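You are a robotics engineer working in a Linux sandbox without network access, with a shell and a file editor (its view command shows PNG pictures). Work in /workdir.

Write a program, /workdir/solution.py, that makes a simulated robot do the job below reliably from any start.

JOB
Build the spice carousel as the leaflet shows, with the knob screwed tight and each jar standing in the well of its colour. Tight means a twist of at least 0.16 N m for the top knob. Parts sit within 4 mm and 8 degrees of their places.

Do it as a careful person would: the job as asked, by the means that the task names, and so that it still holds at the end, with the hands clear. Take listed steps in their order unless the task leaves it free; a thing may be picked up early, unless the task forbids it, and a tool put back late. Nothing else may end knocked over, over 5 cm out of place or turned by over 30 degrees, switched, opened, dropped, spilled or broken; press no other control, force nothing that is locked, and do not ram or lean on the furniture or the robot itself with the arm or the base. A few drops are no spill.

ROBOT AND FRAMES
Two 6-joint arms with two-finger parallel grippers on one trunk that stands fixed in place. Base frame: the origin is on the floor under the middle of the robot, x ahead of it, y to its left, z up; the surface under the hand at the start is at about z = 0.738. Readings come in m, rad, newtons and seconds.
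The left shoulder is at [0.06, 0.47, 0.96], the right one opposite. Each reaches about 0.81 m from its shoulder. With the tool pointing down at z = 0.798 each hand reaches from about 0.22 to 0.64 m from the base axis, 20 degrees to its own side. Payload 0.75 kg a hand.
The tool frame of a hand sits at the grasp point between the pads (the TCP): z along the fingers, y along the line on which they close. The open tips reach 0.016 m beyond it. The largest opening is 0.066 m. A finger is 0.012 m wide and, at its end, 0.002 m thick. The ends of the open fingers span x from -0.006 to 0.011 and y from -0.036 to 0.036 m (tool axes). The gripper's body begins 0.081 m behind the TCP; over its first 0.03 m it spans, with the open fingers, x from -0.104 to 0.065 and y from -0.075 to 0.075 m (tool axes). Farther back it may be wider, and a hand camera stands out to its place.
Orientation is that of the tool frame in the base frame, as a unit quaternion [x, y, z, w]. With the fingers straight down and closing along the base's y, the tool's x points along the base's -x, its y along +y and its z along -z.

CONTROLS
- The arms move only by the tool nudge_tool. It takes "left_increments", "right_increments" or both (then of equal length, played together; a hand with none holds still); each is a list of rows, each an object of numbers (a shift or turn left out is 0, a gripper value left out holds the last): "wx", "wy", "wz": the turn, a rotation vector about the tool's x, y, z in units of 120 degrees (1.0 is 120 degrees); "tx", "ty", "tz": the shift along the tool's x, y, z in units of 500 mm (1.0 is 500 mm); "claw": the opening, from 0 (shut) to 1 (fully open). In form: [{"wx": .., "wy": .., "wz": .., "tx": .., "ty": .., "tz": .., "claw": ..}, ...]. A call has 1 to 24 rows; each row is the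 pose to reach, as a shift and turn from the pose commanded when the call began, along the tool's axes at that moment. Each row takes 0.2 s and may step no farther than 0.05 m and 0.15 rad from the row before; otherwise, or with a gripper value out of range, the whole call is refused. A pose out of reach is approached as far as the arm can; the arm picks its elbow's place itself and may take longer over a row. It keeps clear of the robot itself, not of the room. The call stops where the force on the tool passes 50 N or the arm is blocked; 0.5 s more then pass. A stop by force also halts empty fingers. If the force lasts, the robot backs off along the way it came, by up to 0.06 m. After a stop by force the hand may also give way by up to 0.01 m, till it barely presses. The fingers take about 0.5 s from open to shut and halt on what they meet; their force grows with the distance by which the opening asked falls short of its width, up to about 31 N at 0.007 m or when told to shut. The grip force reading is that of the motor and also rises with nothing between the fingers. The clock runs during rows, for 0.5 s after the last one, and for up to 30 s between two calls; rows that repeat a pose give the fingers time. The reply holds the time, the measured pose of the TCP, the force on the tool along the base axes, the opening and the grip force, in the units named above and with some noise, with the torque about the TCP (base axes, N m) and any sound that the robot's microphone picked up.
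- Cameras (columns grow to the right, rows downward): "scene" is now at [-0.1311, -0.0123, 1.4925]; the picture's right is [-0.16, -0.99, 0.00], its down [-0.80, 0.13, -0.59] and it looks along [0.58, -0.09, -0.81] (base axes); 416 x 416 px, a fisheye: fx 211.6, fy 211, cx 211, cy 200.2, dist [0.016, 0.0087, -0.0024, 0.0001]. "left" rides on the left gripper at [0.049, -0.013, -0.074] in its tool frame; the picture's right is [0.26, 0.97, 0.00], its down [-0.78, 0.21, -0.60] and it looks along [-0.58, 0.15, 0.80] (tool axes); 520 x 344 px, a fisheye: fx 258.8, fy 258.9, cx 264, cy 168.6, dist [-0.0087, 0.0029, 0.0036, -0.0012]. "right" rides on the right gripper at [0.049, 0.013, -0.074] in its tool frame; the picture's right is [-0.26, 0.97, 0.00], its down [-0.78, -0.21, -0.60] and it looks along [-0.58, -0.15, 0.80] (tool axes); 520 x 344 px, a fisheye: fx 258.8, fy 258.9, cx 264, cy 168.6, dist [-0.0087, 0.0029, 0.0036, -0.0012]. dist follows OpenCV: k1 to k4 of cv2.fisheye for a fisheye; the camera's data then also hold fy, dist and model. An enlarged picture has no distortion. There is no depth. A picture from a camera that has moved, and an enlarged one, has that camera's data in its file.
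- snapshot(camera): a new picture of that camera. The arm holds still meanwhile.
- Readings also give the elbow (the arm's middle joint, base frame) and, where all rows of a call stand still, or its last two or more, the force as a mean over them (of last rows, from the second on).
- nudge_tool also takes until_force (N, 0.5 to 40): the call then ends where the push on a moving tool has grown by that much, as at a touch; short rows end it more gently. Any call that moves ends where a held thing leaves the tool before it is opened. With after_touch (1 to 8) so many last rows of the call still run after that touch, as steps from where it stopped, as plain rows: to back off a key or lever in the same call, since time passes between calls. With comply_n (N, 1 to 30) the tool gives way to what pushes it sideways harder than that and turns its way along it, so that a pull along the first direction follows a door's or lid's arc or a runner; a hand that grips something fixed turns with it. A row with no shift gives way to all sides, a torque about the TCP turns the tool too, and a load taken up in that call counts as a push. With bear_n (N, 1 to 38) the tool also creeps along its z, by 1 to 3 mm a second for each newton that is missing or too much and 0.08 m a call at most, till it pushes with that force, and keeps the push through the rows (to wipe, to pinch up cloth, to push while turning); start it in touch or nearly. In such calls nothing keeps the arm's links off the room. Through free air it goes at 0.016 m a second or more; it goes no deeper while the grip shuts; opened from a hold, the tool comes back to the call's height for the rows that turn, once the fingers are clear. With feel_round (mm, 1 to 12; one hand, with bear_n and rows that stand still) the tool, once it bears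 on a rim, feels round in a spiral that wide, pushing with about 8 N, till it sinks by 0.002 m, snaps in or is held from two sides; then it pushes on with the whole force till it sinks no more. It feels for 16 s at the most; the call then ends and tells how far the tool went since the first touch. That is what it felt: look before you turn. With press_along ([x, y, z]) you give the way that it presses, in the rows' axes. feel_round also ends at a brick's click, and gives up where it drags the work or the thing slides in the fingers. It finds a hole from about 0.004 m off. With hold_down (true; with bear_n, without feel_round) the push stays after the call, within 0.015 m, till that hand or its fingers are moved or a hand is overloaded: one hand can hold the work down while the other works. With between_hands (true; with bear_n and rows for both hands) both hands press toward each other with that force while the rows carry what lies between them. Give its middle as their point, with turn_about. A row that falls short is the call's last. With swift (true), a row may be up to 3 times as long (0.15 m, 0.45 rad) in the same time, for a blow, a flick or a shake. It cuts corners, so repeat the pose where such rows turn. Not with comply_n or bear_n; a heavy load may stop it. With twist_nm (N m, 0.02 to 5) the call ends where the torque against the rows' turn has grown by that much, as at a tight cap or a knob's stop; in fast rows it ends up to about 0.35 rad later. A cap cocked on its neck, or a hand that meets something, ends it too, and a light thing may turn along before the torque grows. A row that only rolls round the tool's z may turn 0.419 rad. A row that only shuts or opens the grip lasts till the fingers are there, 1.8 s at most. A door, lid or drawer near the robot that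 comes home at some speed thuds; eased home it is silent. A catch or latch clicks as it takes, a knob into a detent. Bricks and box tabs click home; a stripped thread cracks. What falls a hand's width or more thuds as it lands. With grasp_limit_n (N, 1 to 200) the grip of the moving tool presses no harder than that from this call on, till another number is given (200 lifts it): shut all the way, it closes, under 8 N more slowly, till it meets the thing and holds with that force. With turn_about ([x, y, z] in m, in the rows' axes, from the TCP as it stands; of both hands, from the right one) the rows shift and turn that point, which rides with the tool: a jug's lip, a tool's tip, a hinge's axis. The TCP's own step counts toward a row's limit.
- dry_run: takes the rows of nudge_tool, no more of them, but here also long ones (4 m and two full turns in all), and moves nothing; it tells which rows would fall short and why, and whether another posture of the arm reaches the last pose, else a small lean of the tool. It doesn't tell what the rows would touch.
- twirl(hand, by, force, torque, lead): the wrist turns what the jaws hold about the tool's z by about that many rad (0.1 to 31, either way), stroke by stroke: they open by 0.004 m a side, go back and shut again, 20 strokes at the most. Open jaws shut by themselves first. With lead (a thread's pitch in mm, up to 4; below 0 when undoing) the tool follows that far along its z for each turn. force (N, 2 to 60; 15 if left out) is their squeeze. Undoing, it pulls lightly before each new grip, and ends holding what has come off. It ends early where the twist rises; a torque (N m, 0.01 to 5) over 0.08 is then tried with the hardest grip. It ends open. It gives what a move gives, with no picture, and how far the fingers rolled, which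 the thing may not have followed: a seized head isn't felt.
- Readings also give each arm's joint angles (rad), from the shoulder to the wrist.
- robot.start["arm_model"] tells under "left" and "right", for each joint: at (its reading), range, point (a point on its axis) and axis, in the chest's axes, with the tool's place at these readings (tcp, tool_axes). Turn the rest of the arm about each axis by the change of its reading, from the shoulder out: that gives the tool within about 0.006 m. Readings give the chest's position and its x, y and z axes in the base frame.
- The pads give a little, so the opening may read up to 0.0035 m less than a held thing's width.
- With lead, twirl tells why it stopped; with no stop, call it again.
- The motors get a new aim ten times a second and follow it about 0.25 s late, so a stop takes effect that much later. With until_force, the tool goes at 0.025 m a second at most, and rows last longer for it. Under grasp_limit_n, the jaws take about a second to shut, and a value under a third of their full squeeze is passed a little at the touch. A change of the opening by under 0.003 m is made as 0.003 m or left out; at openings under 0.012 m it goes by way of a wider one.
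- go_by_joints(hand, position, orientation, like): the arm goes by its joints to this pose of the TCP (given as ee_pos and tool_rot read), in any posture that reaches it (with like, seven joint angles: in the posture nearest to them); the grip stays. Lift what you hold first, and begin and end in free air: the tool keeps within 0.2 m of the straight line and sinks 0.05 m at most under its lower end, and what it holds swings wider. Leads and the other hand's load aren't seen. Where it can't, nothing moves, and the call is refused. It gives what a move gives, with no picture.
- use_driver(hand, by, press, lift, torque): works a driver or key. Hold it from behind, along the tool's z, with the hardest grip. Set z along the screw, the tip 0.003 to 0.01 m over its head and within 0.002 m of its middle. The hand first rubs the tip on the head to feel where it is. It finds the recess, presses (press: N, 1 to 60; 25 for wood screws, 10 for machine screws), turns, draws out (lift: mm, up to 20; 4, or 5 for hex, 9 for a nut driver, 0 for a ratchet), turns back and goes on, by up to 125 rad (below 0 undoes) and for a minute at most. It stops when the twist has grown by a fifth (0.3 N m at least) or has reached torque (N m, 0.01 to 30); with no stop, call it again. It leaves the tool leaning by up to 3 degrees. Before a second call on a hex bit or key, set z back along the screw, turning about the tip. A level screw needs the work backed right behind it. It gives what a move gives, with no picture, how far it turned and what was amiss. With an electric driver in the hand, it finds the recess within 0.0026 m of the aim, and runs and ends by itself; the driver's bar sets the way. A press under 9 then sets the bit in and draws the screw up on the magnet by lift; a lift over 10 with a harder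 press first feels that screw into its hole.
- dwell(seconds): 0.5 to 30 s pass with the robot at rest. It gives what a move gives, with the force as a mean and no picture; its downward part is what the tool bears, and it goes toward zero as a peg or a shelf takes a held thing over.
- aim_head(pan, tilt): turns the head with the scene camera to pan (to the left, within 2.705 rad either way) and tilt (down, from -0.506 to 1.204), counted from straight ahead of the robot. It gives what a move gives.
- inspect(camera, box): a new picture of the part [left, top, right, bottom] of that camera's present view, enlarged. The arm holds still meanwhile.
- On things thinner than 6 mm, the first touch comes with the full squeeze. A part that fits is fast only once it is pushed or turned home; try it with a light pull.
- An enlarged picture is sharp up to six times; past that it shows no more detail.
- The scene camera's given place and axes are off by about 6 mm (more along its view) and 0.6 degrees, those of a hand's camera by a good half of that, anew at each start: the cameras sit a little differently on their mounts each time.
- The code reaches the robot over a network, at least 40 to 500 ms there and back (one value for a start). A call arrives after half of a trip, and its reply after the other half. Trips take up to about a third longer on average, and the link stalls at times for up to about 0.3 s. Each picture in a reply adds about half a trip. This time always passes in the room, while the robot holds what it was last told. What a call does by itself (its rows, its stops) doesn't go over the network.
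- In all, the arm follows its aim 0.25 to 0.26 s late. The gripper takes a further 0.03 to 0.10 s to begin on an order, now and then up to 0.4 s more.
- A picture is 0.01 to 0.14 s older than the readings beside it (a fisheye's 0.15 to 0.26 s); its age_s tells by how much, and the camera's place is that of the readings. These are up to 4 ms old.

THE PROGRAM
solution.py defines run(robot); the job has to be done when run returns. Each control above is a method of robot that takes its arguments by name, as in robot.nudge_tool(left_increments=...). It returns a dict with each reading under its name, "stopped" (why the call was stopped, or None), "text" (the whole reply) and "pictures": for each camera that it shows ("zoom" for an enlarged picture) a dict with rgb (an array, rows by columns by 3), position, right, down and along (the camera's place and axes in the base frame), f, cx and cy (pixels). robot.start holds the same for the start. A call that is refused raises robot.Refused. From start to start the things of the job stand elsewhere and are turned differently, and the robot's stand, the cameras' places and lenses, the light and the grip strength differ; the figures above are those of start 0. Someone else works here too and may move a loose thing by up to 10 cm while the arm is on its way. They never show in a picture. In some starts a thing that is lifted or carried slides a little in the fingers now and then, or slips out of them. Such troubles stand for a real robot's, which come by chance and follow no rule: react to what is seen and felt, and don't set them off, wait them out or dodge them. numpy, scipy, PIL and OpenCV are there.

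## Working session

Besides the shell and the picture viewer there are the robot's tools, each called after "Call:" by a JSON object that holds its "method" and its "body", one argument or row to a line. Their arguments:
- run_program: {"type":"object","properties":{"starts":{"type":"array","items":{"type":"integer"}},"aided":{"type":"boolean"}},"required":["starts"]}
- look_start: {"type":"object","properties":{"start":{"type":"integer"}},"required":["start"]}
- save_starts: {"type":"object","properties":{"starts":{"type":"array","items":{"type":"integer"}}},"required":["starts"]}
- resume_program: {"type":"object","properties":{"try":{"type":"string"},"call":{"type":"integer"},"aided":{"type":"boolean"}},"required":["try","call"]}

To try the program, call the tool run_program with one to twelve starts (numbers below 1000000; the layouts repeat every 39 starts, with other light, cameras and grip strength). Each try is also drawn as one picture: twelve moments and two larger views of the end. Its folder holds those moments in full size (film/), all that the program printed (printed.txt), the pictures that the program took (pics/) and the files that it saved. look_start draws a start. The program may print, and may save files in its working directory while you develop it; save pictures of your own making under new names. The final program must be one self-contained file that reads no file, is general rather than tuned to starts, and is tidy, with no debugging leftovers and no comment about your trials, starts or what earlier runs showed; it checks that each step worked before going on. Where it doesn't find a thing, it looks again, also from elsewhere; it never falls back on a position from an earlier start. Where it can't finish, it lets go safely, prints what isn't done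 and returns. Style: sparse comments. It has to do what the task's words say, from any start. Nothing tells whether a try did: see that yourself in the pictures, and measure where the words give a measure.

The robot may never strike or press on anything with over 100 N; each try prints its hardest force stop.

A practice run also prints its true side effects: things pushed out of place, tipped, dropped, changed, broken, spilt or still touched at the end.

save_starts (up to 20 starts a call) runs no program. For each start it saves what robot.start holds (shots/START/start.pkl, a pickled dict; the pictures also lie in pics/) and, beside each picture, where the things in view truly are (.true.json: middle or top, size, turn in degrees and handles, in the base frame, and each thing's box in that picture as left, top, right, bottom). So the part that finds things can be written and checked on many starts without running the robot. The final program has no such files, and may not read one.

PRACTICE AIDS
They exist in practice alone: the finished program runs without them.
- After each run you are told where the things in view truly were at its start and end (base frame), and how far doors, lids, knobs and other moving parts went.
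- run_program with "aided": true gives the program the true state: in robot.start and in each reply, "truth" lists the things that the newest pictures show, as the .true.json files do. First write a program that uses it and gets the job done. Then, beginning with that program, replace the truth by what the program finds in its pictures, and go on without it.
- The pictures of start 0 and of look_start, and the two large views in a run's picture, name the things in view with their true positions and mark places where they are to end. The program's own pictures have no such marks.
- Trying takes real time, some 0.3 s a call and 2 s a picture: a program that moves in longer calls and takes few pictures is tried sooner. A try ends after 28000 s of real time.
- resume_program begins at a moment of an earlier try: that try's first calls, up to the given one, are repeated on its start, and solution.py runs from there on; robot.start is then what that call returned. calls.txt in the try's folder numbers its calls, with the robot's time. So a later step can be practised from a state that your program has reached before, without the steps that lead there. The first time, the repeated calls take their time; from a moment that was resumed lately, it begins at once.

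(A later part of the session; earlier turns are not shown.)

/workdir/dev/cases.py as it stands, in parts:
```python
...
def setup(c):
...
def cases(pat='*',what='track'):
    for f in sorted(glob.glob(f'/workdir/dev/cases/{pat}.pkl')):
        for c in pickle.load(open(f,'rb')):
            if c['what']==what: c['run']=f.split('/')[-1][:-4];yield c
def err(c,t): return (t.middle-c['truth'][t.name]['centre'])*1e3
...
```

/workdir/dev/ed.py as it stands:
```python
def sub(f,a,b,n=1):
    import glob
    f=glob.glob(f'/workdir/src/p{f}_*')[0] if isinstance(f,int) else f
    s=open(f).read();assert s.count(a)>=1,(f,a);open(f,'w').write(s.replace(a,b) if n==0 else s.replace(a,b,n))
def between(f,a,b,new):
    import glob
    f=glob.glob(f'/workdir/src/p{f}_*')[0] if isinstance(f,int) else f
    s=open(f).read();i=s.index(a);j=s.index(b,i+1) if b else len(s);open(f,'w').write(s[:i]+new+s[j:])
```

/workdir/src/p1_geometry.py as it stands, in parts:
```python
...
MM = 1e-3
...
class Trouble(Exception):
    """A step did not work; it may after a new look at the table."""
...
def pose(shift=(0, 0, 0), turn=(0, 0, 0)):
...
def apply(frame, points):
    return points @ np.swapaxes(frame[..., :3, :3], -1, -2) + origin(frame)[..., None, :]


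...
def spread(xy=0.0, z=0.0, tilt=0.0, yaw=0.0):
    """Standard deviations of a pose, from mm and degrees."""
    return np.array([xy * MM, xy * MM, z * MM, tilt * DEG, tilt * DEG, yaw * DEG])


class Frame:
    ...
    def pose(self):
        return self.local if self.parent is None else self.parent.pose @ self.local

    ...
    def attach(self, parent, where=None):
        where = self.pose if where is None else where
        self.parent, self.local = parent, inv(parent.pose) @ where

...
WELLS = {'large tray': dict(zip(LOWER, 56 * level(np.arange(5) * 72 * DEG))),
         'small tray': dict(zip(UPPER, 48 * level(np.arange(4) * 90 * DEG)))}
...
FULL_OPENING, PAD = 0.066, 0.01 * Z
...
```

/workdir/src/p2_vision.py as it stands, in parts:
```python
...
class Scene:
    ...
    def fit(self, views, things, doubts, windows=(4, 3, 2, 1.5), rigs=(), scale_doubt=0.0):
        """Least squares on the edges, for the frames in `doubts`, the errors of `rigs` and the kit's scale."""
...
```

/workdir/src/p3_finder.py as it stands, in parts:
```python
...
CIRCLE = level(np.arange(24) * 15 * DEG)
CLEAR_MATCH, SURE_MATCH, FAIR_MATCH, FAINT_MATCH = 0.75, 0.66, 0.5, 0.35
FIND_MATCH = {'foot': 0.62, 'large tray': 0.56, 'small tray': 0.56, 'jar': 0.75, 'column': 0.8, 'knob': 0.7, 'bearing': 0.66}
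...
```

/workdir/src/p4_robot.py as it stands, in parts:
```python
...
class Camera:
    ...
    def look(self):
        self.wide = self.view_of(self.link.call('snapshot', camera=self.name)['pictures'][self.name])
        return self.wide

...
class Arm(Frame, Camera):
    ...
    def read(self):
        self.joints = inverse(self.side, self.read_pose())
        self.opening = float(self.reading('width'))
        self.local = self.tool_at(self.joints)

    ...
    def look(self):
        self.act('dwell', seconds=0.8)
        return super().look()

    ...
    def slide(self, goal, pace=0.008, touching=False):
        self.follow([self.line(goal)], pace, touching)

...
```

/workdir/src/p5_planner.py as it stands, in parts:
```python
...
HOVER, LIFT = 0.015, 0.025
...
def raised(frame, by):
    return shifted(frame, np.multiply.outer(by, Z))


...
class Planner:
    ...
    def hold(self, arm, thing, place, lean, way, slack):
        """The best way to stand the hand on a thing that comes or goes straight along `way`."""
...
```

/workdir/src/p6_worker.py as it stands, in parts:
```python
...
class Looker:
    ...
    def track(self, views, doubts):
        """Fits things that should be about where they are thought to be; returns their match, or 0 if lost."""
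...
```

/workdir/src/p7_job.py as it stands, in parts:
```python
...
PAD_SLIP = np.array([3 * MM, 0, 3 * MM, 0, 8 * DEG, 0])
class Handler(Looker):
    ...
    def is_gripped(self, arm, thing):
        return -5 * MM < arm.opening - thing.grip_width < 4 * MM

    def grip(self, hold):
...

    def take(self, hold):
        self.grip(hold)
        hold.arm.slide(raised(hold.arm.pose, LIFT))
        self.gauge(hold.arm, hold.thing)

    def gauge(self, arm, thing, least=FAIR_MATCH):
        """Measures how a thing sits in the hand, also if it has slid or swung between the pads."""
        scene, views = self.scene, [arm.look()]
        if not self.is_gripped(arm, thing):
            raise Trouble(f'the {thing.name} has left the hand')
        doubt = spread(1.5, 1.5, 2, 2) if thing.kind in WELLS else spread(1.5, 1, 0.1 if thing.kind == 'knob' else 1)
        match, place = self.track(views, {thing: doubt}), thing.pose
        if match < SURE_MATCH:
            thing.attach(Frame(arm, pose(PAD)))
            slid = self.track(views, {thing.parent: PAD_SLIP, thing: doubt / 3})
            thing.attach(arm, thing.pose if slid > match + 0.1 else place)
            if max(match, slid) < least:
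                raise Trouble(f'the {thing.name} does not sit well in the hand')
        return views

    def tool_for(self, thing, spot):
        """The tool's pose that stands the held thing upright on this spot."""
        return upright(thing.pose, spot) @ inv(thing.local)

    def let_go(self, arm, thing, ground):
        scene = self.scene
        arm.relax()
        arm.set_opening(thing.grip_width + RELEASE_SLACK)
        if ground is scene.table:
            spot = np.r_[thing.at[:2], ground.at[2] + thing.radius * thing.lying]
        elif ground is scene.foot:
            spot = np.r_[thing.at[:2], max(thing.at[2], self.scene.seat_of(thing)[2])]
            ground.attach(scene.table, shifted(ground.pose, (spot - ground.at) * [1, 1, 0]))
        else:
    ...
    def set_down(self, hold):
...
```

```bash
cd /workdir; cat dev/ed.py dev/load.py; sed -n 1,140p src/p1_geometry.py | grep -n "def attach" -A8; grep -n "def attach" -A8 src/p1_geometry.py | tail -10; grep -n "^TUBES" -A26 src/p1_geometry.py; cat /tmp/mk.log
```

```text
def sub(f,a,b,n=1):
    import glob
    f=glob.glob(f'/workdir/src/p{f}_*')[0] if isinstance(f,int) else f
    s=open(f).read();assert s.count(a)>=1,(f,a);open(f,'w').write(s.replace(a,b) if n==0 else s.replace(a,b,n))
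def between(f,a,b,new):
    import glob
    f=glob.glob(f'/workdir/src/p{f}_*')[0] if isinstance(f,int) else f
    s=open(f).read();i=s.index(a);j=s.index(b,i+1) if b else len(s);open(f,'w').write(s[:i]+new+s[j:])
import pickle,time,sys,glob,os
for _f in sorted(glob.glob('/workdir/src/p[0-9]*.py')): exec(compile(open(_f).read(),_f,'exec'))
np.set_printoptions(precision=2,suppress=True,linewidth=220)
NAMES={'carousel foot':'foot','thrust bearing':'bearing','wooden column':'column','large carousel tray':'large tray','small carousel tray':'small tray','top knob':'knob'}
NAMES.update({s+' jar':c+' jar' for s,c in zip('paprika turmeric oregano cumin ginger cayenne sumac cloves nutmeg'.split(),LOWER+UPPER)})
def tpose(t): return pose([*t['centre'][:2],t['foot_top_z'][0]],Z*(t['yaw']-90)*DEG)
def readlog(run):
    st,log=pickle.load(open(f'/workdir/runs/{run}/log.pkl','rb'))
    T={}
    for r in [st]+[e[2] for e in log if not isinstance(e[2],str)]:
        for t in r.get('truth',[]):
            if t['name'] in NAMES: T.setdefault(NAMES[t['name']],t)
    return st,log,T
def views_of(run):
    st,log,T=readlog(run)
    class R: start=st
    link=Link(R);cams={'left':Arm(link,'left'),'right':Arm(link,'right')};cams['scene']=Head(link,list(cams.values()));V=[]
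    for n,k,r in log:
        link.readings.update(r);cams['left'].read();cams['right'].read()
        if n in('snapshot','inspect'): V.append(cams[k['camera']].view_of(r['pictures']['zoom' if n=='inspect' else k['camera']]))
    return cams,V,T
def draw(sc,v,things=None,z=1):
    im=cv2.resize(v.image,None,fx=z,fy=z,interpolation=cv2.INTER_CUBIC).clip(0,255).astype(np.uint8)[...,::-1].copy()
    for _,t,o in sc.outlines([v],things or sc.things):
        off,cl=v.nearest_edges(o,2)
        for p,g in zip(o.pixels,cl*(abs(off)<1.5)):
            x,y=np.round((p+.5)*z-.5).astype(int);im[y:y+1+(z>1),x:x+1+(z>1)]=(0,255,0) if g>.5 else (255,0,255)
    return im
sys.path.insert(0,'/workdir/dev')
from mont import mont
109:    def attach(self, parent, where=None):
110-        where = self.pose if where is None else where
111-        self.parent, self.local = parent, inv(parent.pose) @ where
112-
113-    def lose(self):
114-        """Cuts the frame loose where it was last known to be."""
115-        self.parent, self.local = None, self.pose
116-
117-    def lineage(self):
109:    def attach(self, parent, where=None):
110-        where = self.pose if where is None else where
111-        self.parent, self.local = parent, inv(parent.pose) @ where
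112-
113-    def lose(self):
114-        """Cuts the frame loose where it was last known to be."""
115-        self.parent, self.local = None, self.pose
116-
117-    def lineage(self):
144:TUBES = {
145-    'foot': [(0, 0, 4.95, 0, FOOT_TOP, 203.5, 's'), (0, 0, 3.9, 0, 204, 217.6, 'ts'),
146-             (0, 0, 66, 0, 0, 8, 'tbs'), (0, 0, 42, 0, 8, 13, ''), (0, 0, 22, 0, 13, 18, '')],
147-    'bearing': [(0, 0, 20.7, 5.3, 0, 9.9, 'tbshc')],
148-    'large tray': tray_tubes('large tray', 85.5, 34.1),
149-    'column': [(0, 0, 13.75, 5.3, 0.4, 61.5, 'tbs'), (0, 0, 12, 5.3, 0, 62, '')],
150-    'small tray': tray_tubes('small tray', 77.5, 78),
151-    'knob': [(0, 0, 15.4, 0, 16, 19.5, 'ts'), (0, 0, 16.2, 0, 6.2, 16, 'bs'), (0, 0, 9, 0, 0, 6.2, '')],
152-    'jar': [(0, 0, 20.8, 0, 55, 67.7, 'tbs'), (0, 0, 20.9, 0, 14.8, 39.2, 'sTBC'),
153-            (0, 0, 20, 0, 10, 55, ''), (0, 0, 18.8, 0, 2.2, 10, 'BS'), (0, 0, 15, 0, 0, 2.2, '')],
154-}
155-
156-
157-class Thing(Frame):
158-    def __init__(self, kind, colour=None):
159-        super().__init__()
160-        self.kind, self.colour = kind, colour
161-        self.name = f'{colour} {kind}' if colour else kind
162-        self.shape = np.array([tube[:6] for tube in TUBES[kind]]) * MM
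163-        self.edges = [tube[6] for tube in TUBES[kind]]
164-        self.scale = 1.0
165-
166-    @property
167-    def known(self):
168-        return not isinstance(self.lineage()[-1], Thing)
169-
170-    @property
```

```bash
cd /workdir; cp -r src bak/src_e; cat > /tmp/e.py <<'EOF'
exec(open('/workdir/dev/ed.py').read())
between(7,"    def take(self, hold):","    def tool_for(",'''    def take(self, hold):
        """Lifts a thing. If it slides far in the fingers, it is put back and gripped anew."""
        arm, thing = hold.arm, hold.thing
        for _ in range(3):
            self.grip(hold)
            back, gripped = hold._replace(tool=arm.pose, place=thing.pose), thing.local
            arm.slide(raised(arm.pose, LIFT))
            self.gauge(arm, thing)
            if norm(apply(thing.local @ inv(gripped), PAD[None]) - PAD) < 7 * MM:
                return
            self.set_down(back)
        raise Trouble(f'the {thing.name} keeps sliding in the fingers')

    def gauge(self, arm, thing, least=FAIR_MATCH):
        """Measures how a thing sits in the hand, also if it has slid or swung between the pads."""
        views = [arm.look()]
        if not self.is_gripped(arm, thing):
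            raise Trouble(f'the {thing.name} has left the hand')
        doubt = spread(1.5, 1.5, 2, 2) if thing.kind in WELLS else spread(1.5, 1, 0.1 if thing.kind == 'knob' else 1)
        before = thing.pose
        match = self.track(views, {thing: doubt})
        tried = [(match + 0.1, match, thing.pose)]
        for drop in np.arange(0, min(thing.height / 2, 0.02), 7 * MM) if match < HELD_MATCH else ():
            thing.attach(Frame(arm, pose(PAD)), raised(before, -drop))
            slid = self.track(views, {thing.parent: PAD_SLIP, thing: doubt / 3})
            tried.append((slid, slid, thing.pose))
        _, match, place = max(tried, key=lambda fit: fit[0])
        thing.attach(arm, place)
        if match < least:
            raise Trouble(f'the {thing.name} does not sit well in the hand')
        return views

''')
sub(3,"CLEAR_MATCH, SURE_MATCH, FAIR_MATCH, FAINT_MATCH = 0.75,","HELD_MATCH, CLEAR_MATCH, SURE_MATCH, FAIR_MATCH, FAINT_MATCH = 0.82, 0.75,")
EOF
python3 /tmp/e.py
cat > dev/tgauge.py <<'EOF'
exec(open('/workdir/dev/cases.py').read())
up=float(sys.argv[2]) if len(sys.argv)>2 else 0
S={};n=0
for c in cases(sys.argv[1]):
    if c['by'][0]!='gauge' and c['by'][1]!='gauge': continue
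    L,F,V,D=setup(c);t=next(iter(D));arm=t.parent
    if t.name not in c['truth']: continue
    if up and (t.kind in('knob','bearing') or 'take' not in c['by']): continue
    arm.look=lambda:V[0];arm.opening=t.grip_width;l0=t.local.copy()
    m0=L.track(V,{t:D[t]});p0=t.middle;e0=err(c,t);t.local=l0
    t.attach(arm,raised(t.pose,up*MM));t0=time.process_time()
    try: L.gauge(arm,t)
    except Trouble as e: print('TROUBLE',end=' ')
    m1=L.scene.match(V,[t])[0];d=(t.middle-p0)*1e3;n+=1
    S.setdefault(t.kind,[]).append(time.process_time()-t0)
    if norm(d)>(1.5 if up else .5): print(c['run'],c['n'],t.name,'m %.2f -> %.2f'%(m0,m1),'err',e0.round(0),err(c,t).round(0),flush=True)
print(n,{k:(len(v),round(np.mean(v),1),round(max(v),1)) for k,v in S.items()})
EOF
sleep 200; cat /tmp/mk.log /tmp/mk2.log; ps aux --sort=-%cpu | head -4 | cut -c1-150
```

```text
043_start22 135
043_start24 197
043_start25 155
USER       PID %CPU %MEM    VSZ   RSS TTY      STAT START   TIME COMMAND
root      7686  0.6  0.0      0     0 ?        I    14:19   1:40 [kdamond.0]
```

```bash
cd /workdir; timeout 570 python3 dev/tgauge.py '*' 2>&1 | tail -30
```

```text
036_start3 624 column m 0.76 -> 0.79 err [-2. -1.  2.] [-1. -1.  2.]
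036_start3 632 column m 0.74 -> 0.83 err [ 0. -0.  2.] [-0. -1.  2.]
036_start4 896 knob m 0.62 -> 0.72 err [-1.  3.  1.] [ 3.  3. -2.]
036_start7 585 column m 0.81 -> 0.95 err [ 1. -2. -2.] [-1. -3.  1.]
036_start7 611 column m 0.69 -> 0.78 err [-1. -2. -6.] [-1. -2.  1.]
043_start22 1034 pink jar m 0.66 -> 0.97 err [-2. -2. 17.] [-2. -1.  3.]
043_start24 1014 black jar m 0.84 -> 0.81 err [ 1. -0.  0.] [-1.  1.  2.]
539 {'jar': (294, np.float64(0.3), 1.9), 'bearing': (89, np.float64(0.1), 0.8), 'large tray': (32, np.float64(0.7), 2.5), 'column': (54, np.float64(0.2), 1.0), 'knob': (35, np.float64(0.5), 0.8), 'small tray': (35, np.float64(0.5), 1.4)}
```

```bash
cd /workdir; (timeout 570 python3 dev/tgauge.py '0[34][3679]*' 9 2>&1 | tail -14) & (timeout 570 python3 dev/tgauge.py '0[34][3679]*' 16 2>&1 | tail -14 > /tmp/b.txt); wait; echo; cat /tmp/b.txt
```

```text
036_start4 443 blue jar m 0.87 -> 0.87 err [-1.  4.  1.] [0. 5. 0.]
036_start5 350 red jar m 0.91 -> 0.92 err [ 3. -2.  3.] [ 5. -2.  2.]
036_start5 384 red jar m 0.85 -> 0.89 err [1. 1. 1.] [ 1. -1.  2.]
036_start7 333 red jar m 0.92 -> 0.91 err [ 1. -0. -1.] [ 3. -1. -2.]
036_start7 441 green jar m 0.85 -> 0.82 err [ 1. -0. -1.] [ 2. -1. -2.]
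036_start7 579 column m 0.82 -> 0.85 err [ 1. -3. -1.] [-1. -3.  1.]
037_start6 581 blue jar m 0.93 -> 0.91 err [-3.  6.  2.] [-1.  7.  1.]
043_start22 1034 pink jar m 0.66 -> 0.97 err [-2. -2. 17.] [-2. -2.  2.]
043_start24 1014 black jar m 0.84 -> 0.80 err [ 1. -0.  0.] [-0.  1.  1.]
043_start25 473 blue jar m 0.79 -> 0.79 err [ 3.  1. -1.] [2. 3. 0.]
188 {'jar': (148, np.float64(0.5), 1.9), 'large tray': (11, np.float64(1.0), 1.9), 'column': (17, np.float64(0.2), 0.3), 'small tray': (12, np.float64(0.3), 0.5)}

036_start3 564 white jar m 0.93 -> 0.89 err [ 0. -1.  1.] [-1. -3.  2.]
036_start4 707 blue jar m 0.86 -> 0.91 err [-0.  5.  2.] [2. 6. 1.]
036_start4 1123 purple jar m 0.76 -> 0.79 err [-1.  5.  3.] [1. 5. 2.]
036_start5 384 red jar m 0.85 -> 0.89 err [1. 1. 1.] [ 1. -2.  2.]
036_start7 366 red jar m 0.92 -> 0.88 err [-2. -2. -0.] [ 1. -2. -1.]
036_start7 441 green jar m 0.85 -> 0.88 err [ 1. -0. -1.] [ 2. -1. -5.]
036_start7 579 column m 0.82 -> 0.87 err [ 1. -3. -1.] [-0. -3.  1.]
036_start7 940 purple jar m 0.83 -> 0.83 err [-1. -2.  0.] [ 1. -2. -1.]
037_start6 581 blue jar m 0.93 -> 0.91 err [-3.  6.  2.] [-1.  7.  1.]
037_start6 649 column m 0.92 -> 0.89 err [-3.  4.  2.] [-4.  3.  2.]
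039_start14 446 black jar m 0.74 -> 0.72 err [-1.  3.  1.] [-0.  2.  0.]
043_start22 1034 pink jar m 0.66 -> 0.97 err [-2. -2. 17.] [-2. -1.  2.]
043_start26 404 red jar m 0.89 -> 0.94 err [ 4.  0. -3.] [ 5. -0. -4.]
188 {'jar': (148, np.float64(1.0), 1.8), 'large tray': (11, np.float64(1.3), 1.9), 'column': (17, np.float64(0.6), 0.9), 'small tray': (12, np.float64(0.7), 1.5)}
```

```bash
cd /workdir; echo "MAXT=5;UNTIL=''" > /tmp/o.py; dev/build.sh dev dev/trace.py /tmp/o.py dev/stopn.py; cat dev/build.sh dev/stopn.py; pgrep -f mkcases
```

```text
#!/bin/bash
# build.sh final | build.sh dev [extra.py...]   (RESUME="('path',n)")
cd /workdir
if [ "$1" = final ]; then cat src/p[0-9]*.py > solution.py; exit; fi
shift
( cat src/p[0-9]*.py; for f in "$@"; do echo; cat $f; done; echo "RESUME=${RESUME:-None}"; cat dev/wrap.py ) > solution.py
# stop after MAXT troubles or when the thing UNTIL is done
_rec=Builder.recover;_NT=[0]
def _rec2(s):
    _NT[0]+=1
    if _NT[0]>MAXT: raise RuntimeError('trouble')
    _rec(s)
Builder.recover=_rec2
_w=Builder.work
def _w2(s):
    if any(t.name==UNTIL and s.is_done(t) for t in s.steps): raise RuntimeError('until')
    return _w(s)
Builder.work=_w2
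_call3=Link.call
def _call4(s,c,**k):
    if len(REC.log)>1600: raise RuntimeError('too long')
    return _call3(s,c,**k)
Link.call=_call4
```

Call:
{"method": "run_program", "body": {
  "starts": [29,30,31,32,33,34,35,36,37,38,0,1],
  "aided": true
}}

```text
start 29: the program ran to its end; ended at 1901 s after 989 calls; force stops 0; side effects: none; picture: runs/044_start29/film.png
truly, at the start (base frame, m): carousel foot middle [0.494, -0.001, 0.848], turned -89.0 degrees; thrust bearing middle [0.368, 0.103, 0.744], turned 48.0 degrees; wooden column middle [0.453, -0.317, 0.77], turned 108.0 degrees; paprika jar middle [0.555, 0.126, 0.773], turned 152.0 degrees; turmeric jar middle [0.38, -0.411, 0.773], turned -108.0 degrees; oregano jar middle [0.472, 0.493, 0.773], turned -154.0 degrees; cumin jar middle [0.323, -0.122, 0.773], turned -2.0 degrees; ginger jar middle [0.359, -0.206, 0.773], turned 6.0 degrees; large carousel tray middle [0.626, 0.392, 0.756], turned -173.0 degrees; cayenne jar middle [0.486, -0.155, 0.773], turned 168.0 degrees; sumac jar middle [0.629, 0.114, 0.773], turned 98.0 degrees; cloves jar middle [0.531, 0.202, 0.773], turned 16.0 degrees; nutmeg jar middle [0.276, 0.306, 0.773], turned -140.0 degrees; small carousel tray middle [0.628, -0.319, 0.778], turned 111.0 degrees; top knob middle [0.361, -0.022, 0.749], turned 103.0 degrees
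truly, at the end (base frame, m): carousel foot middle [0.359, -0.049, 0.848], turned -68.0 degrees; paprika jar middle [0.385, -0.099, 0.808], turned 59.0 degrees; turmeric jar middle [0.414, -0.039, 0.808], turned -140.0 degrees; cumin jar middle [0.308, -0.024, 0.808], turned 38.0 degrees; ginger jar middle [0.319, -0.09, 0.808], turned -25.0 degrees; large carousel tray middle [0.358, -0.049, 0.786], turned 28.0 degrees; cayenne jar middle [0.383, -0.007, 0.905], turned 180.0 degrees; sumac jar middle [0.317, -0.026, 0.905], turned 78.0 degrees; cloves jar middle [0.334, -0.092, 0.905], turned -75.0 degrees; nutmeg jar middle [0.401, -0.075, 0.905], turned -49.0 degrees; small carousel tray middle [0.359, -0.049, 0.905], turned 149.0 degrees; top knob middle [0.359, -0.049, 0.956], turned -83.0 degrees
Looking again, since the bearing is not where it was thought to be.
The carousel is built; the knob took 0.28 N m.
calls 989 cpu 108

start 30: the program ran to its end; ended at 1697 s after 1033 calls; force stops 0; side effects: none; picture: runs/044_start30/film.png
truly, at the start (base frame, m): carousel foot middle [0.442, -0.096, 0.854], turned 172.0 degrees; thrust bearing middle [0.301, 0.024, 0.754], turned 87.0 degrees; wooden column middle [0.341, -0.181, 0.779], turned 163.0 degrees; paprika jar middle [0.324, 0.159, 0.782], turned 173.0 degrees; turmeric jar middle [0.603, -0.2, 0.782], turned -1.0 degrees; oregano jar middle [0.399, 0.335, 0.782], turned 66.0 degrees; cumin jar middle [0.407, -0.246, 0.782], turned 165.0 degrees; ginger jar middle [0.561, 0.048, 0.782], turned -174.0 degrees; large carousel tray middle [0.621, 0.224, 0.765], turned -48.0 degrees; cayenne jar middle [0.37, -0.399, 0.782], turned 150.0 degrees; sumac jar middle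 [0.634, 0.042, 0.782], turned -71.0 degrees; cloves jar middle [0.4, 0.087, 0.782], turned 117.0 degrees; nutmeg jar middle [0.314, 0.341, 0.782], turned 79.0 degrees; small carousel tray middle [0.56, -0.408, 0.787], turned -35.0 degrees
truly, at the end (base frame, m): carousel foot middle [0.345, -0.033, 0.854], turned 160.0 degrees; paprika jar middle [0.293, -0.044, 0.815], turned -177.0 degrees; turmeric jar middle [0.341, -0.087, 0.815], turned 72.0 degrees; oregano jar middle [0.395, -0.053, 0.815], turned -136.0 degrees; ginger jar middle [0.317, 0.013, 0.815], turned 166.0 degrees; large carousel tray middle [0.345, -0.033, 0.794], turned -77.0 degrees; cayenne jar middle [0.353, -0.079, 0.908], turned -120.0 degrees; sumac jar middle [0.39, -0.026, 0.908], turned -151.0 degrees; cloves jar middle [0.337, 0.011, 0.908], turned 126.0 degrees; nutmeg jar middle [0.298, -0.042, 0.908], turned 18.0 degrees; small carousel tray middle [0.344, -0.033, 0.908], turned 9.0 degrees; top knob middle [0.345, -0.033, 0.956], turned -82.0 degrees
The carousel is built; the knob took 0.27 N m.
calls 1033 cpu 106

start 31: the program ran to its end; ended at 1218 s after 719 calls; force stops 0; side effects: none; picture: runs/044_start31/film.png
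truly, at the start (base frame, m): carousel foot middle [0.434, 0.031, 0.845], turned 128.0 degrees; thrust bearing middle [0.392, 0.162, 0.744], turned -9.0 degrees; wooden column middle [0.589, 0.223, 0.77], turned -107.0 degrees; paprika jar middle [0.53, 0.532, 0.773], turned -160.0 degrees; turmeric jar middle [0.383, -0.139, 0.773], turned -29.0 degrees; oregano jar middle [0.319, 0.417, 0.773], turned 15.0 degrees; cumin jar middle [0.32, -0.338, 0.773], turned -37.0 degrees; ginger jar middle [0.3, 0.077, 0.773], turned -121.0 degrees; large carousel tray middle [0.492, 0.379, 0.756], turned -87.0 degrees; cayenne jar middle [0.364, -0.22, 0.773], turned -74.0 degrees; sumac jar middle [0.576, -0.043, 0.773], turned -164.0 degrees; cloves jar middle [0.487, 0.232, 0.773], turned -66.0 degrees; nutmeg jar middle [0.299, 0.307, 0.773], turned -103.0 degrees; small carousel tray middle [0.53, -0.226, 0.777], turned -159.0 degrees; top knob middle [0.325, 0.241, 0.749], turned 100.0 degrees
truly, at the end (base frame, m): carousel foot middle [0.337, 0.022, 0.845], turned 131.0 degrees; wooden column middle [0.337, 0.022, 0.832], turned -148.0 degrees; paprika jar middle [0.391, 0.024, 0.806], turned 62.0 degrees; oregano jar middle [0.293, 0.052, 0.806], turned -24.0 degrees; cumin jar middle [0.295, -0.011, 0.806], turned 65.0 degrees; ginger jar middle [0.356, -0.028, 0.806], turned -51.0 degrees; large carousel tray middle [0.337, 0.023, 0.785], turned 92.0 degrees; cayenne jar middle [0.364, -0.22, 0.773], turned -74.0 degrees; sumac jar middle [0.576, -0.043, 0.773], turned -164.0 degrees; cloves jar middle [0.487, 0.232, 0.773], turned -66.0 degrees; nutmeg jar middle [0.299, 0.307, 0.773], turned -103.0 degrees; small carousel tray middle [0.337, 0.022,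 0.899], turned -129.0 degrees
Looking again, since the knob is not seen on the carousel.
Looking again, since the knob is not seen on the carousel.
Looking again, since the fingers missed the knob.
Looking again, since the place of the knob is out of reach.
Looking again, since the place of the knob is out of reach.
Looking again, since the place of the knob is out of reach.
[('build', 1957), ('_rec2', 2064)] RuntimeError('trouble')
calls 719 cpu 99

start 32: the program ran to its end; ended at 2132 s after 1072 calls; force stops 0; side effects: none; picture: runs/044_start32/film.png
truly, at the start (base frame, m): carousel foot middle [0.521, -0.004, 0.846], turned -29.0 degrees; thrust bearing middle [0.519, 0.137, 0.748], turned -125.0 degrees; wooden column middle [0.317, -0.185, 0.773], turned -19.0 degrees; paprika jar middle [0.357, 0.113, 0.775], turned 48.0 degrees; turmeric jar middle [0.525, -0.206, 0.775], turned 126.0 degrees; oregano jar middle [0.324, 0.262, 0.775], turned 63.0 degrees; cumin jar middle [0.465, -0.285, 0.775], turned -114.0 degrees; ginger jar middle [0.288, -0.113, 0.775], turned -57.0 degrees; large carousel tray middle [0.57, 0.324, 0.759], turned -27.0 degrees; cayenne jar middle [0.391, -0.002, 0.775], turned 172.0 degrees; sumac jar middle [0.62, 0.126, 0.775], turned 132.0 degrees; cloves jar middle [0.421, -0.175, 0.775], turned -18.0 degrees; nutmeg jar middle [0.416, 0.416, 0.775], turned 40.0 degrees; small carousel tray middle [0.422, -0.435, 0.78], turned 40.0 degrees; top knob middle [0.329, 0.036, 0.753], turned 102.0 degrees
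truly, at the end (base frame, m): carousel foot middle [0.34, -0.014, 0.846], turned -12.0 degrees; paprika jar middle [0.289, -0.022, 0.809], turned 55.0 degrees; turmeric jar middle [0.331, -0.065, 0.81], turned -178.0 degrees; oregano jar middle [0.388, -0.039, 0.809], turned 48.0 degrees; ginger jar middle [0.317, 0.034, 0.809], turned -31.0 degrees; large carousel tray middle [0.34, -0.014, 0.788], turned -82.0 degrees; cayenne jar middle [0.385, -0.028, 0.9], turned -140.0 degrees; sumac jar middle [0.354, 0.029, 0.9], turned 92.0 degrees; cloves jar middle [0.297, -0.002, 0.9], turned -47.0 degrees; nutmeg jar middle [0.328, -0.059, 0.9], turned -49.0 degrees; small carousel tray middle [0.34, -0.015, 0.9], turned 74.0 degrees; top knob middle [0.34, -0.014, 0.947], turned 129.0 degrees
The carousel is built; the knob took 0.27 N m.
calls 1072 cpu 107

start 33: the program ran to its end; ended at 1725 s after 1037 calls; force stops 0; side effects: none; picture: runs/044_start33/film.png
truly, at the start (base frame, m): carousel foot middle [0.542, -0.057, 0.849], turned 12.0 degrees; thrust bearing middle [0.452, -0.182, 0.747], turned -170.0 degrees; wooden column middle [0.35, 0.013, 0.772], turned -90.0 degrees; paprika jar middle [0.369, 0.072, 0.775], turned 113.0 degrees; turmeric jar middle [0.369, -0.318, 0.775], turned -26.0 degrees; oregano jar middle [0.34, 0.427, 0.775], turned 68.0 degrees; cumin jar middle [0.289, -0.141, 0.775], turned -113.0 degrees; ginger jar middle [0.306, -0.23, 0.775], turned 55.0 degrees; large carousel tray middle [0.502, 0.273, 0.758], turned -103.0 degrees; cayenne jar middle [0.405, -0.459, 0.775], turned -83.0 degrees; sumac jar middle [0.295, 0.165, 0.775], turned 93.0 degrees; cloves jar middle [0.538, 0.115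, 0.775], turned -96.0 degrees; nutmeg jar middle [0.335, 0.312, 0.775], turned -131.0 degrees; small carousel tray middle [0.535, -0.399, 0.78], turned -81.0 degrees; top knob middle [0.321, -0.07, 0.751], turned -133.0 degrees
truly, at the end (base frame, m): carousel foot middle [0.328, -0.03, 0.849], turned 1.0 degrees; paprika jar middle [0.278, -0.008, 0.81], turned 98.0 degrees; turmeric jar middle [0.291, -0.071, 0.81], turned -2.0 degrees; oregano jar middle [0.356, -0.078, 0.81], turned 43.0 degrees; cumin jar middle [0.383, -0.019, 0.81], turned 180.0 degrees; ginger jar middle [0.334, 0.024, 0.81], turned 57.0 degrees; large carousel tray middle [0.328, -0.031, 0.788], turned -114.0 degrees; cayenne jar middle [0.3, -0.067, 0.905], turned -24.0 degrees; sumac jar middle [0.366, -0.06, 0.905], turned 142.0 degrees; cloves jar middle [0.358, 0.006, 0.905], turned -146.0 degrees; nutmeg jar middle [0.291, -0.002, 0.905], turned -131.0 degrees; small carousel tray middle [0.328, -0.031, 0.905], turned -37.0 degrees; top knob middle [0.328, -0.03, 0.955], turned -149.0 degrees
The carousel is built; the knob took 0.28 N m.
calls 1037 cpu 107

start 34: the program ran to its end; ended at 1984 s after 1106 calls; force stops 0; side effects: none; picture: runs/044_start34/film.png
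truly, at the start (base frame, m): carousel foot middle [0.491, -0.001, 0.845], turned -89.0 degrees; thrust bearing middle [0.4, 0.132, 0.736], turned 77.0 degrees; wooden column middle [0.644, 0.076, 0.763], turned 41.0 degrees; paprika jar middle [0.479, 0.332, 0.766], turned -125.0 degrees; turmeric jar middle [0.447, -0.436, 0.766], turned 78.0 degrees; oregano jar middle [0.39, 0.294, 0.766], turned -88.0 degrees; cumin jar middle [0.392, -0.278, 0.766], turned -63.0 degrees; ginger jar middle [0.314, -0.204, 0.766], turned -111.0 degrees; large carousel tray middle [0.645, 0.379, 0.748], turned -172.0 degrees; cayenne jar middle [0.329, -0.063, 0.766], turned 27.0 degrees; sumac jar middle [0.602, -0.112, 0.766], turned -13.0 degrees; cloves jar middle [0.4, 0.21, 0.766], turned -39.0 degrees; nutmeg jar middle [0.305, 0.34, 0.766], turned 90.0 degrees; small carousel tray middle [0.579, -0.268, 0.772], turned 66.0 degrees; top knob middle [0.492, 0.152, 0.741], turned 93.0 degrees
truly, at the end (base frame, m): carousel foot middle [0.349, 0.033, 0.845], turned -93.0 degrees; wooden column middle [0.349, 0.033, 0.831], turned 62.0 degrees; paprika jar middle [0.375, -0.019, 0.803], turned -146.0 degrees; turmeric jar middle [0.408, 0.042, 0.803], turned 117.0 degrees; cumin jar middle [0.297, 0.06, 0.803], turned -72.0 degrees; ginger jar middle [0.308, -0.008, 0.803], turned 179.0 degrees; large carousel tray middle [0.349, 0.033, 0.78], turned 27.0 degrees; cayenne jar middle [0.4, 0.036, 0.904], turned -76.0 degrees; sumac jar middle [0.346, 0.083, 0.904], turned 57.0 degrees; cloves jar middle [0.299, 0.03, 0.904], turned -10.0 degrees; nutmeg jar middle [0.35, -0.017, 0.904], turned 99.0 degrees; small carousel tray middle [0.349, 0.033, 0.904], turned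 92.0 degrees; top knob middle [0.349, 0.033, 0.958], turned -20.0 degrees
Looking again, since the right arm stopped: stopped in row 7 (right hand): the held thing left the tool; the commanded pose is now the measured one.
Looking again, since the knob is not where it was thought to be.
Looking again, since the right arm finds no free way.
The carousel is built; the knob took 0.29 N m.
calls 1106 cpu 123

start 35: the program ran to its end; ended at 2041 s after 1183 calls; force stops 0; side effects: none; picture: runs/044_start35/film.png
truly, at the start (base frame, m): carousel foot middle [0.451, -0.12, 0.856], turned -90.0 degrees; thrust bearing middle [0.407, 0.008, 0.744], turned 123.0 degrees; wooden column middle [0.569, -0.028, 0.772], turned 95.0 degrees; paprika jar middle [0.395, 0.16, 0.775], turned 57.0 degrees; turmeric jar middle [0.287, -0.408, 0.775], turned -108.0 degrees; oregano jar middle [0.253, 0.244, 0.775], turned 60.0 degrees; cumin jar middle [0.512, -0.261, 0.775], turned 134.0 degrees; ginger jar middle [0.284, -0.317, 0.775], turned 3.0 degrees; large carousel tray middle [0.549, 0.218, 0.757], turned -78.0 degrees; cayenne jar middle [0.328, 0.048, 0.775], turned 8.0 degrees; sumac jar middle [0.308, -0.045, 0.775], turned -49.0 degrees; cloves jar middle [0.437, 0.363, 0.775], turned 108.0 degrees; nutmeg jar middle [0.344, 0.252, 0.775], turned -51.0 degrees; small carousel tray middle [0.498, -0.453, 0.781], turned 144.0 degrees; top knob middle [0.598, -0.097, 0.75], turned 153.0 degrees
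truly, at the end (base frame, m): carousel foot middle [0.314, -0.025, 0.856], turned -89.0 degrees; wooden column middle [0.314, -0.025, 0.841], turned 118.0 degrees; paprika jar middle [0.258, -0.003, 0.813], turned 28.0 degrees; turmeric jar middle [0.276, -0.072, 0.813], turned -87.0 degrees; oregano jar middle [0.346, -0.077, 0.813], turned 89.0 degrees; cumin jar middle [0.373, -0.009, 0.813], turned 85.0 degrees; ginger jar middle [0.317, 0.034, 0.813], turned 14.0 degrees; large carousel tray middle [0.314, -0.025, 0.789], turned -111.0 degrees; cayenne jar middle [0.296, 0.023, 0.917], turned 18.0 degrees; sumac jar middle [0.265, -0.043, 0.917], turned -59.0 degrees; cloves jar middle [0.331, -0.075, 0.917], turned 62.0 degrees; nutmeg jar middle [0.362, -0.008, 0.917], turned -72.0 degrees; small carousel tray middle [0.314, -0.025, 0.917], turned -160.0 degrees; top knob middle [0.314, -0.025, 0.972], turned 142.0 degrees
Looking again, since the foot is not where it was thought to be.
Looking again, since the left arm stopped: stopped in row 5 (left hand): the held thing left the tool; the commanded pose is now the measured one.
The carousel is built; the knob took 0.28 N m.
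calls 1183 cpu 168

start 36: the program ran to its end; ended at 1985 s after 1053 calls; force stops 0; side effects: none; picture: runs/044_start36/film.png
truly, at the start (base frame, m): carousel foot middle [0.544, -0.081, 0.839], turned 4.0 degrees; thrust bearing middle [0.404, 0.097, 0.743], turned 176.0 degrees; wooden column middle [0.473, 0.071, 0.767], turned 79.0 degrees; paprika jar middle [0.496, 0.203, 0.77], turned -160.0 degrees; turmeric jar middle [0.342, -0.34, 0.77], turned -100.0 degrees; oregano jar middle [0.445, 0.295, 0.77], turned 147.0 degrees; cumin jar middle [0.377, -0.204, 0.77], turned 37.0 degrees; ginger jar middle [0.42, -0.012, 0.77], turned 154.0 degrees; large carousel tray middle [0.627, 0.342, 0.754], turned -104.0 degrees; cayenne jar middle [0.526, -0.242, 0.77], turned -64.0 degrees; sumac jar middle [0.312, -0.014, 0.77], turned -88.0 degrees; cloves jar middle [0.391, -0.119, 0.77], turned -9.0 degrees; nutmeg jar middle [0.559, 0.142, 0.77], turned 63.0 degrees; small carousel tray middle [0.639, -0.457, 0.775], turned 177.0 degrees; top knob middle [0.308, -0.176, 0.748], turned 115.0 degrees; leaflet middle [0.801, -0.096, 0.871], turned -86.0 degrees
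truly, at the end (base frame, m): carousel foot middle [0.348, -0.01, 0.839], turned 6.0 degrees; wooden column middle [0.348, -0.01, 0.827], turned 54.0 degrees; paprika jar middle [0.4, -0.017, 0.803], turned 77.0 degrees; turmeric jar middle [0.369, 0.036, 0.804], turned 117.0 degrees; oregano jar middle [0.31, 0.023, 0.804], turned 136.0 degrees; cumin jar middle [0.304, -0.038, 0.803], turned 55.0 degrees; ginger jar middle [0.36, -0.062, 0.803], turned -159.0 degrees; large carousel tray middle [0.349, -0.011, 0.783], turned 85.0 degrees; cayenne jar middle [0.317, 0.022, 0.893], turned 35.0 degrees; sumac jar middle [0.317, -0.041, 0.892], turned -97.0 degrees; cloves jar middle [0.38, -0.042, 0.892], turned 60.0 degrees; nutmeg jar middle [0.379, 0.02, 0.893], turned -27.0 degrees; small carousel tray middle [0.348, -0.01, 0.892], turned -136.0 degrees; top knob middle [0.348, -0.01, 0.938], turned -59.0 degrees
The carousel is built; the knob took 0.29 N m.
calls 1053 cpu 97

start 37: the program ran to its end; ended at 2005 s after 1111 calls; force stops 0; side effects: none; picture: runs/044_start37/film.png
truly, at the start (base frame, m): carousel foot middle [0.532, -0.123, 0.843], turned 95.0 degrees; thrust bearing middle [0.394, -0.021, 0.746], turned 151.0 degrees; wooden column middle [0.547, 0.067, 0.77], turned 146.0 degrees; paprika jar middle [0.452, 0.081, 0.773], turned -23.0 degrees; turmeric jar middle [0.394, -0.209, 0.773], turned -32.0 degrees; oregano jar middle [0.395, 0.328, 0.773], turned -37.0 degrees; cumin jar middle [0.323, -0.227, 0.773], turned -93.0 degrees; ginger jar middle [0.488, -0.019, 0.773], turned 83.0 degrees; large carousel tray middle [0.55, 0.35, 0.757], turned -173.0 degrees; cayenne jar middle [0.641, -0.084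, 0.773], turned -5.0 degrees; sumac jar middle [0.63, 0.058, 0.773], turned -142.0 degrees; cloves jar middle [0.312, 0.157, 0.773], turned 104.0 degrees; nutmeg jar middle [0.417, 0.156, 0.773], turned -172.0 degrees; small carousel tray middle [0.74, -0.315, 0.778], turned 31.0 degrees; top knob middle [0.324, -0.095, 0.751], turned 143.0 degrees
truly, at the end (base frame, m): carousel foot middle [0.357, -0.032, 0.843], turned 92.0 degrees; wooden column middle [0.357, -0.032, 0.83], turned 120.0 degrees; paprika jar middle [0.371, -0.083, 0.806], turned -38.0 degrees; turmeric jar middle [0.41, -0.036, 0.806], turned -99.0 degrees; cumin jar middle [0.317, 0.001, 0.806], turned -128.0 degrees; ginger jar middle [0.314, -0.061, 0.806], turned 29.0 degrees; large carousel tray middle [0.357, -0.032, 0.785], turned 15.0 degrees; cayenne jar middle [0.403, -0.033, 0.895], turned -35.0 degrees; sumac jar middle [0.359, 0.012, 0.895], turned -170.0 degrees; cloves jar middle [0.312, -0.032, 0.895], turned 135.0 degrees; nutmeg jar middle [0.357, -0.077, 0.895], turned 99.0 degrees; small carousel tray middle [0.357, -0.032, 0.895], turned 89.0 degrees; top knob middle [0.357, -0.032, 0.942], turned 15.0 degrees
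The carousel is built; the knob took 0.28 N m.
calls 1111 cpu 108

start 38: the program ran to its end; ended at 2013 s after 1144 calls; force stops 0; side effects: none; picture: runs/044_start38/film.png
truly, at the start (base frame, m): carousel foot middle [0.477, -0.084, 0.852], turned -84.0 degrees; thrust bearing middle [0.397, 0.087, 0.741], turned -77.0 degrees; wooden column middle [0.516, -0.233, 0.769], turned -167.0 degrees; paprika jar middle [0.287, 0.001, 0.772], turned 121.0 degrees; turmeric jar middle [0.321, -0.284, 0.772], turned -26.0 degrees; oregano jar middle [0.301, 0.347, 0.772], turned -67.0 degrees; cumin jar middle [0.328, -0.211, 0.772], turned -88.0 degrees; ginger jar middle [0.321, -0.136, 0.772], turned -107.0 degrees; large carousel tray middle [0.554, 0.353, 0.754], turned -132.0 degrees; cayenne jar middle [0.647, -0.162, 0.772], turned -96.0 degrees; sumac jar middle [0.54, 0.057, 0.772], turned 174.0 degrees; cloves jar middle [0.608, -0.053, 0.772], turned 156.0 degrees; nutmeg jar middle [0.589, 0.172, 0.772], turned -176.0 degrees; small carousel tray middle [0.485, -0.368, 0.777], turned 107.0 degrees; top knob middle [0.672, -0.233, 0.747], turned 11.0 degrees
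truly, at the end (base frame, m): carousel foot middle [0.343, -0.039, 0.852], turned -87.0 degrees; paprika jar middle [0.322, 0.016, 0.809], turned 160.0 degrees; turmeric jar middle [0.284, -0.043, 0.809], turned 10.0 degrees; oregano jar middle [0.326, -0.097, 0.809], turned -46.0 degrees; cumin jar middle [0.393, -0.073, 0.809], turned -178.0 degrees; large carousel tray middle [0.342, -0.04, 0.786], turned -159.0 degrees; cayenne jar middle [0.367, 0.004, 0.912], turned -64.0 degrees; sumac jar middle [0.297, -0.013, 0.912], turned 156.0 degrees; cloves jar middle [0.317, -0.084, 0.912], turned 177.0 degrees; nutmeg jar middle [0.387, -0.066, 0.912], turned -176.0 degrees; small carousel tray middle [0.342, -0.039, 0.912], turned 150.0 degrees; top knob middle [0.343, -0.039, 0.965], turned -26.0 degrees
Looking again, since the yellow jar is not where it was thought to be.
The carousel is built; the knob took 0.28 N m.
calls 1144 cpu 132

start 0: the program ran to its end; ended at 2069 s after 1133 calls; force stops 0; side effects: none; picture: runs/044_start0/film.png
truly, at the start (base frame, m): carousel foot middle [0.467, -0.098, 0.85], turned -1.0 degrees; thrust bearing middle [0.664, -0.144, 0.743], turned -122.0 degrees; wooden column middle [0.458, -0.339, 0.77], turned 70.0 degrees; paprika jar middle [0.287, 0.285, 0.773], turned -64.0 degrees; turmeric jar middle [0.366, -0.416, 0.773], turned -15.0 degrees; oregano jar middle [0.454, 0.275, 0.773], turned 34.0 degrees; cumin jar middle [0.438, -0.263, 0.773], turned 155.0 degrees; ginger jar middle [0.325, -0.12, 0.773], turned 64.0 degrees; large carousel tray middle [0.471, 0.108, 0.756], turned -84.0 degrees; cayenne jar middle [0.518, -0.293, 0.773], turned -88.0 degrees; sumac jar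 middle [0.59, -0.031, 0.773], turned 81.0 degrees; cloves jar middle [0.299, -0.026, 0.773], turned 138.0 degrees; nutmeg jar middle [0.308, 0.138, 0.773], turned -50.0 degrees; small carousel tray middle [0.536, -0.483, 0.778], turned 25.0 degrees; top knob middle [0.318, -0.233, 0.749], turned 163.0 degrees
truly, at the end (base frame, m): carousel foot middle [0.348, -0.059, 0.85], turned -7.0 degrees; turmeric jar middle [0.311, -0.016, 0.809], turned 26.0 degrees; oregano jar middle [0.296, -0.082, 0.809], turned 4.0 degrees; cumin jar middle [0.354, -0.116, 0.809], turned -96.0 degrees; ginger jar middle [0.405, -0.071, 0.809], turned -29.0 degrees; large carousel tray middle [0.349, -0.06, 0.786], turned 149.0 degrees; cayenne jar middle [0.397, -0.067, 0.907], turned -122.0 degrees; sumac jar middle [0.356, -0.012, 0.907], turned 23.0 degrees; cloves jar middle [0.3, -0.053, 0.907], turned 158.0 degrees; nutmeg jar middle [0.341, -0.109, 0.907], turned -53.0 degrees; small carousel tray middle [0.348, -0.06, 0.907], turned 81.0 degrees; top knob middle [0.348, -0.059, 0.959], turned -169.0 degrees
Looking again, since the right arm stopped: stopped in row 5 (right hand): the held thing left the tool; the commanded pose is now the measured one.
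Looking again, since the right arm stopped: stopped in row 5 (right hand): the held thing left the tool; the commanded pose is now the measured one.
The carousel is built; the knob took 0.28 N m.
calls 1133 cpu 249

start 1: the program ran to its end; ended at 1506 s after 968 calls; force stops 0; side effects: none; picture: runs/044_start1/film.png
truly, at the start (base frame, m): carousel foot middle [0.429, 0.017, 0.846], turned -89.0 degrees; thrust bearing middle [0.356, -0.128, 0.749], turned -5.0 degrees; wooden column middle [0.454, -0.15, 0.774], turned 131.0 degrees; paprika jar middle [0.427, 0.228, 0.776], turned 166.0 degrees; turmeric jar middle [0.301, -0.367, 0.776], turned 144.0 degrees; oregano jar middle [0.332, 0.442, 0.776], turned -11.0 degrees; cumin jar middle [0.269, -0.161, 0.776], turned 26.0 degrees; ginger jar middle [0.566, -0.121, 0.776], turned 147.0 degrees; large carousel tray middle [0.601, 0.416, 0.76], turned -118.0 degrees; cayenne jar middle [0.315, 0.009, 0.776], turned -104.0 degrees; sumac jar middle [0.538, 0.126, 0.776], turned -13.0 degrees; cloves jar middle [0.564, 0.231, 0.776], turned 66.0 degrees; nutmeg jar middle [0.322, 0.373, 0.776], turned -107.0 degrees; small carousel tray middle [0.463, -0.267, 0.781], turned 83.0 degrees; top knob middle [0.347, 0.21, 0.754], turned -124.0 degrees; leaflet middle [0.746, -0.028, 0.877], turned -91.0 degrees
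truly, at the end (base frame, m): carousel foot middle [0.325, 0.0, 0.846], turned -122.0 degrees; wooden column middle [0.325, 0.0, 0.833], turned 127.0 degrees; turmeric jar middle [0.276, 0.016, 0.809], turned 90.0 degrees; oregano jar middle [0.295, -0.042, 0.809], turned -146.0 degrees; cumin jar middle [0.356, -0.043, 0.809], turned 68.0 degrees; ginger jar middle [0.374, 0.016, 0.809], turned -99.0 degrees; large carousel tray middle [0.325, 0.0, 0.789], turned 180.0 degrees; cayenne jar middle [0.367, 0.017, 0.899], turned -166.0 degrees; sumac jar middle [0.308, 0.042, 0.899], turned -33.0 degrees; cloves jar middle [0.284, -0.017, 0.899], turned 106.0 degrees; nutmeg jar middle [0.343, -0.043, 0.899], turned -97.0 degrees; small carousel tray middle [0.325, 0.0, 0.899], turned 113.0 degrees; top knob middle [0.325, 0.0, 0.946], turned -152.0 degrees
The carousel is built; the knob took 0.28 N m.
calls 968 cpu 115
```

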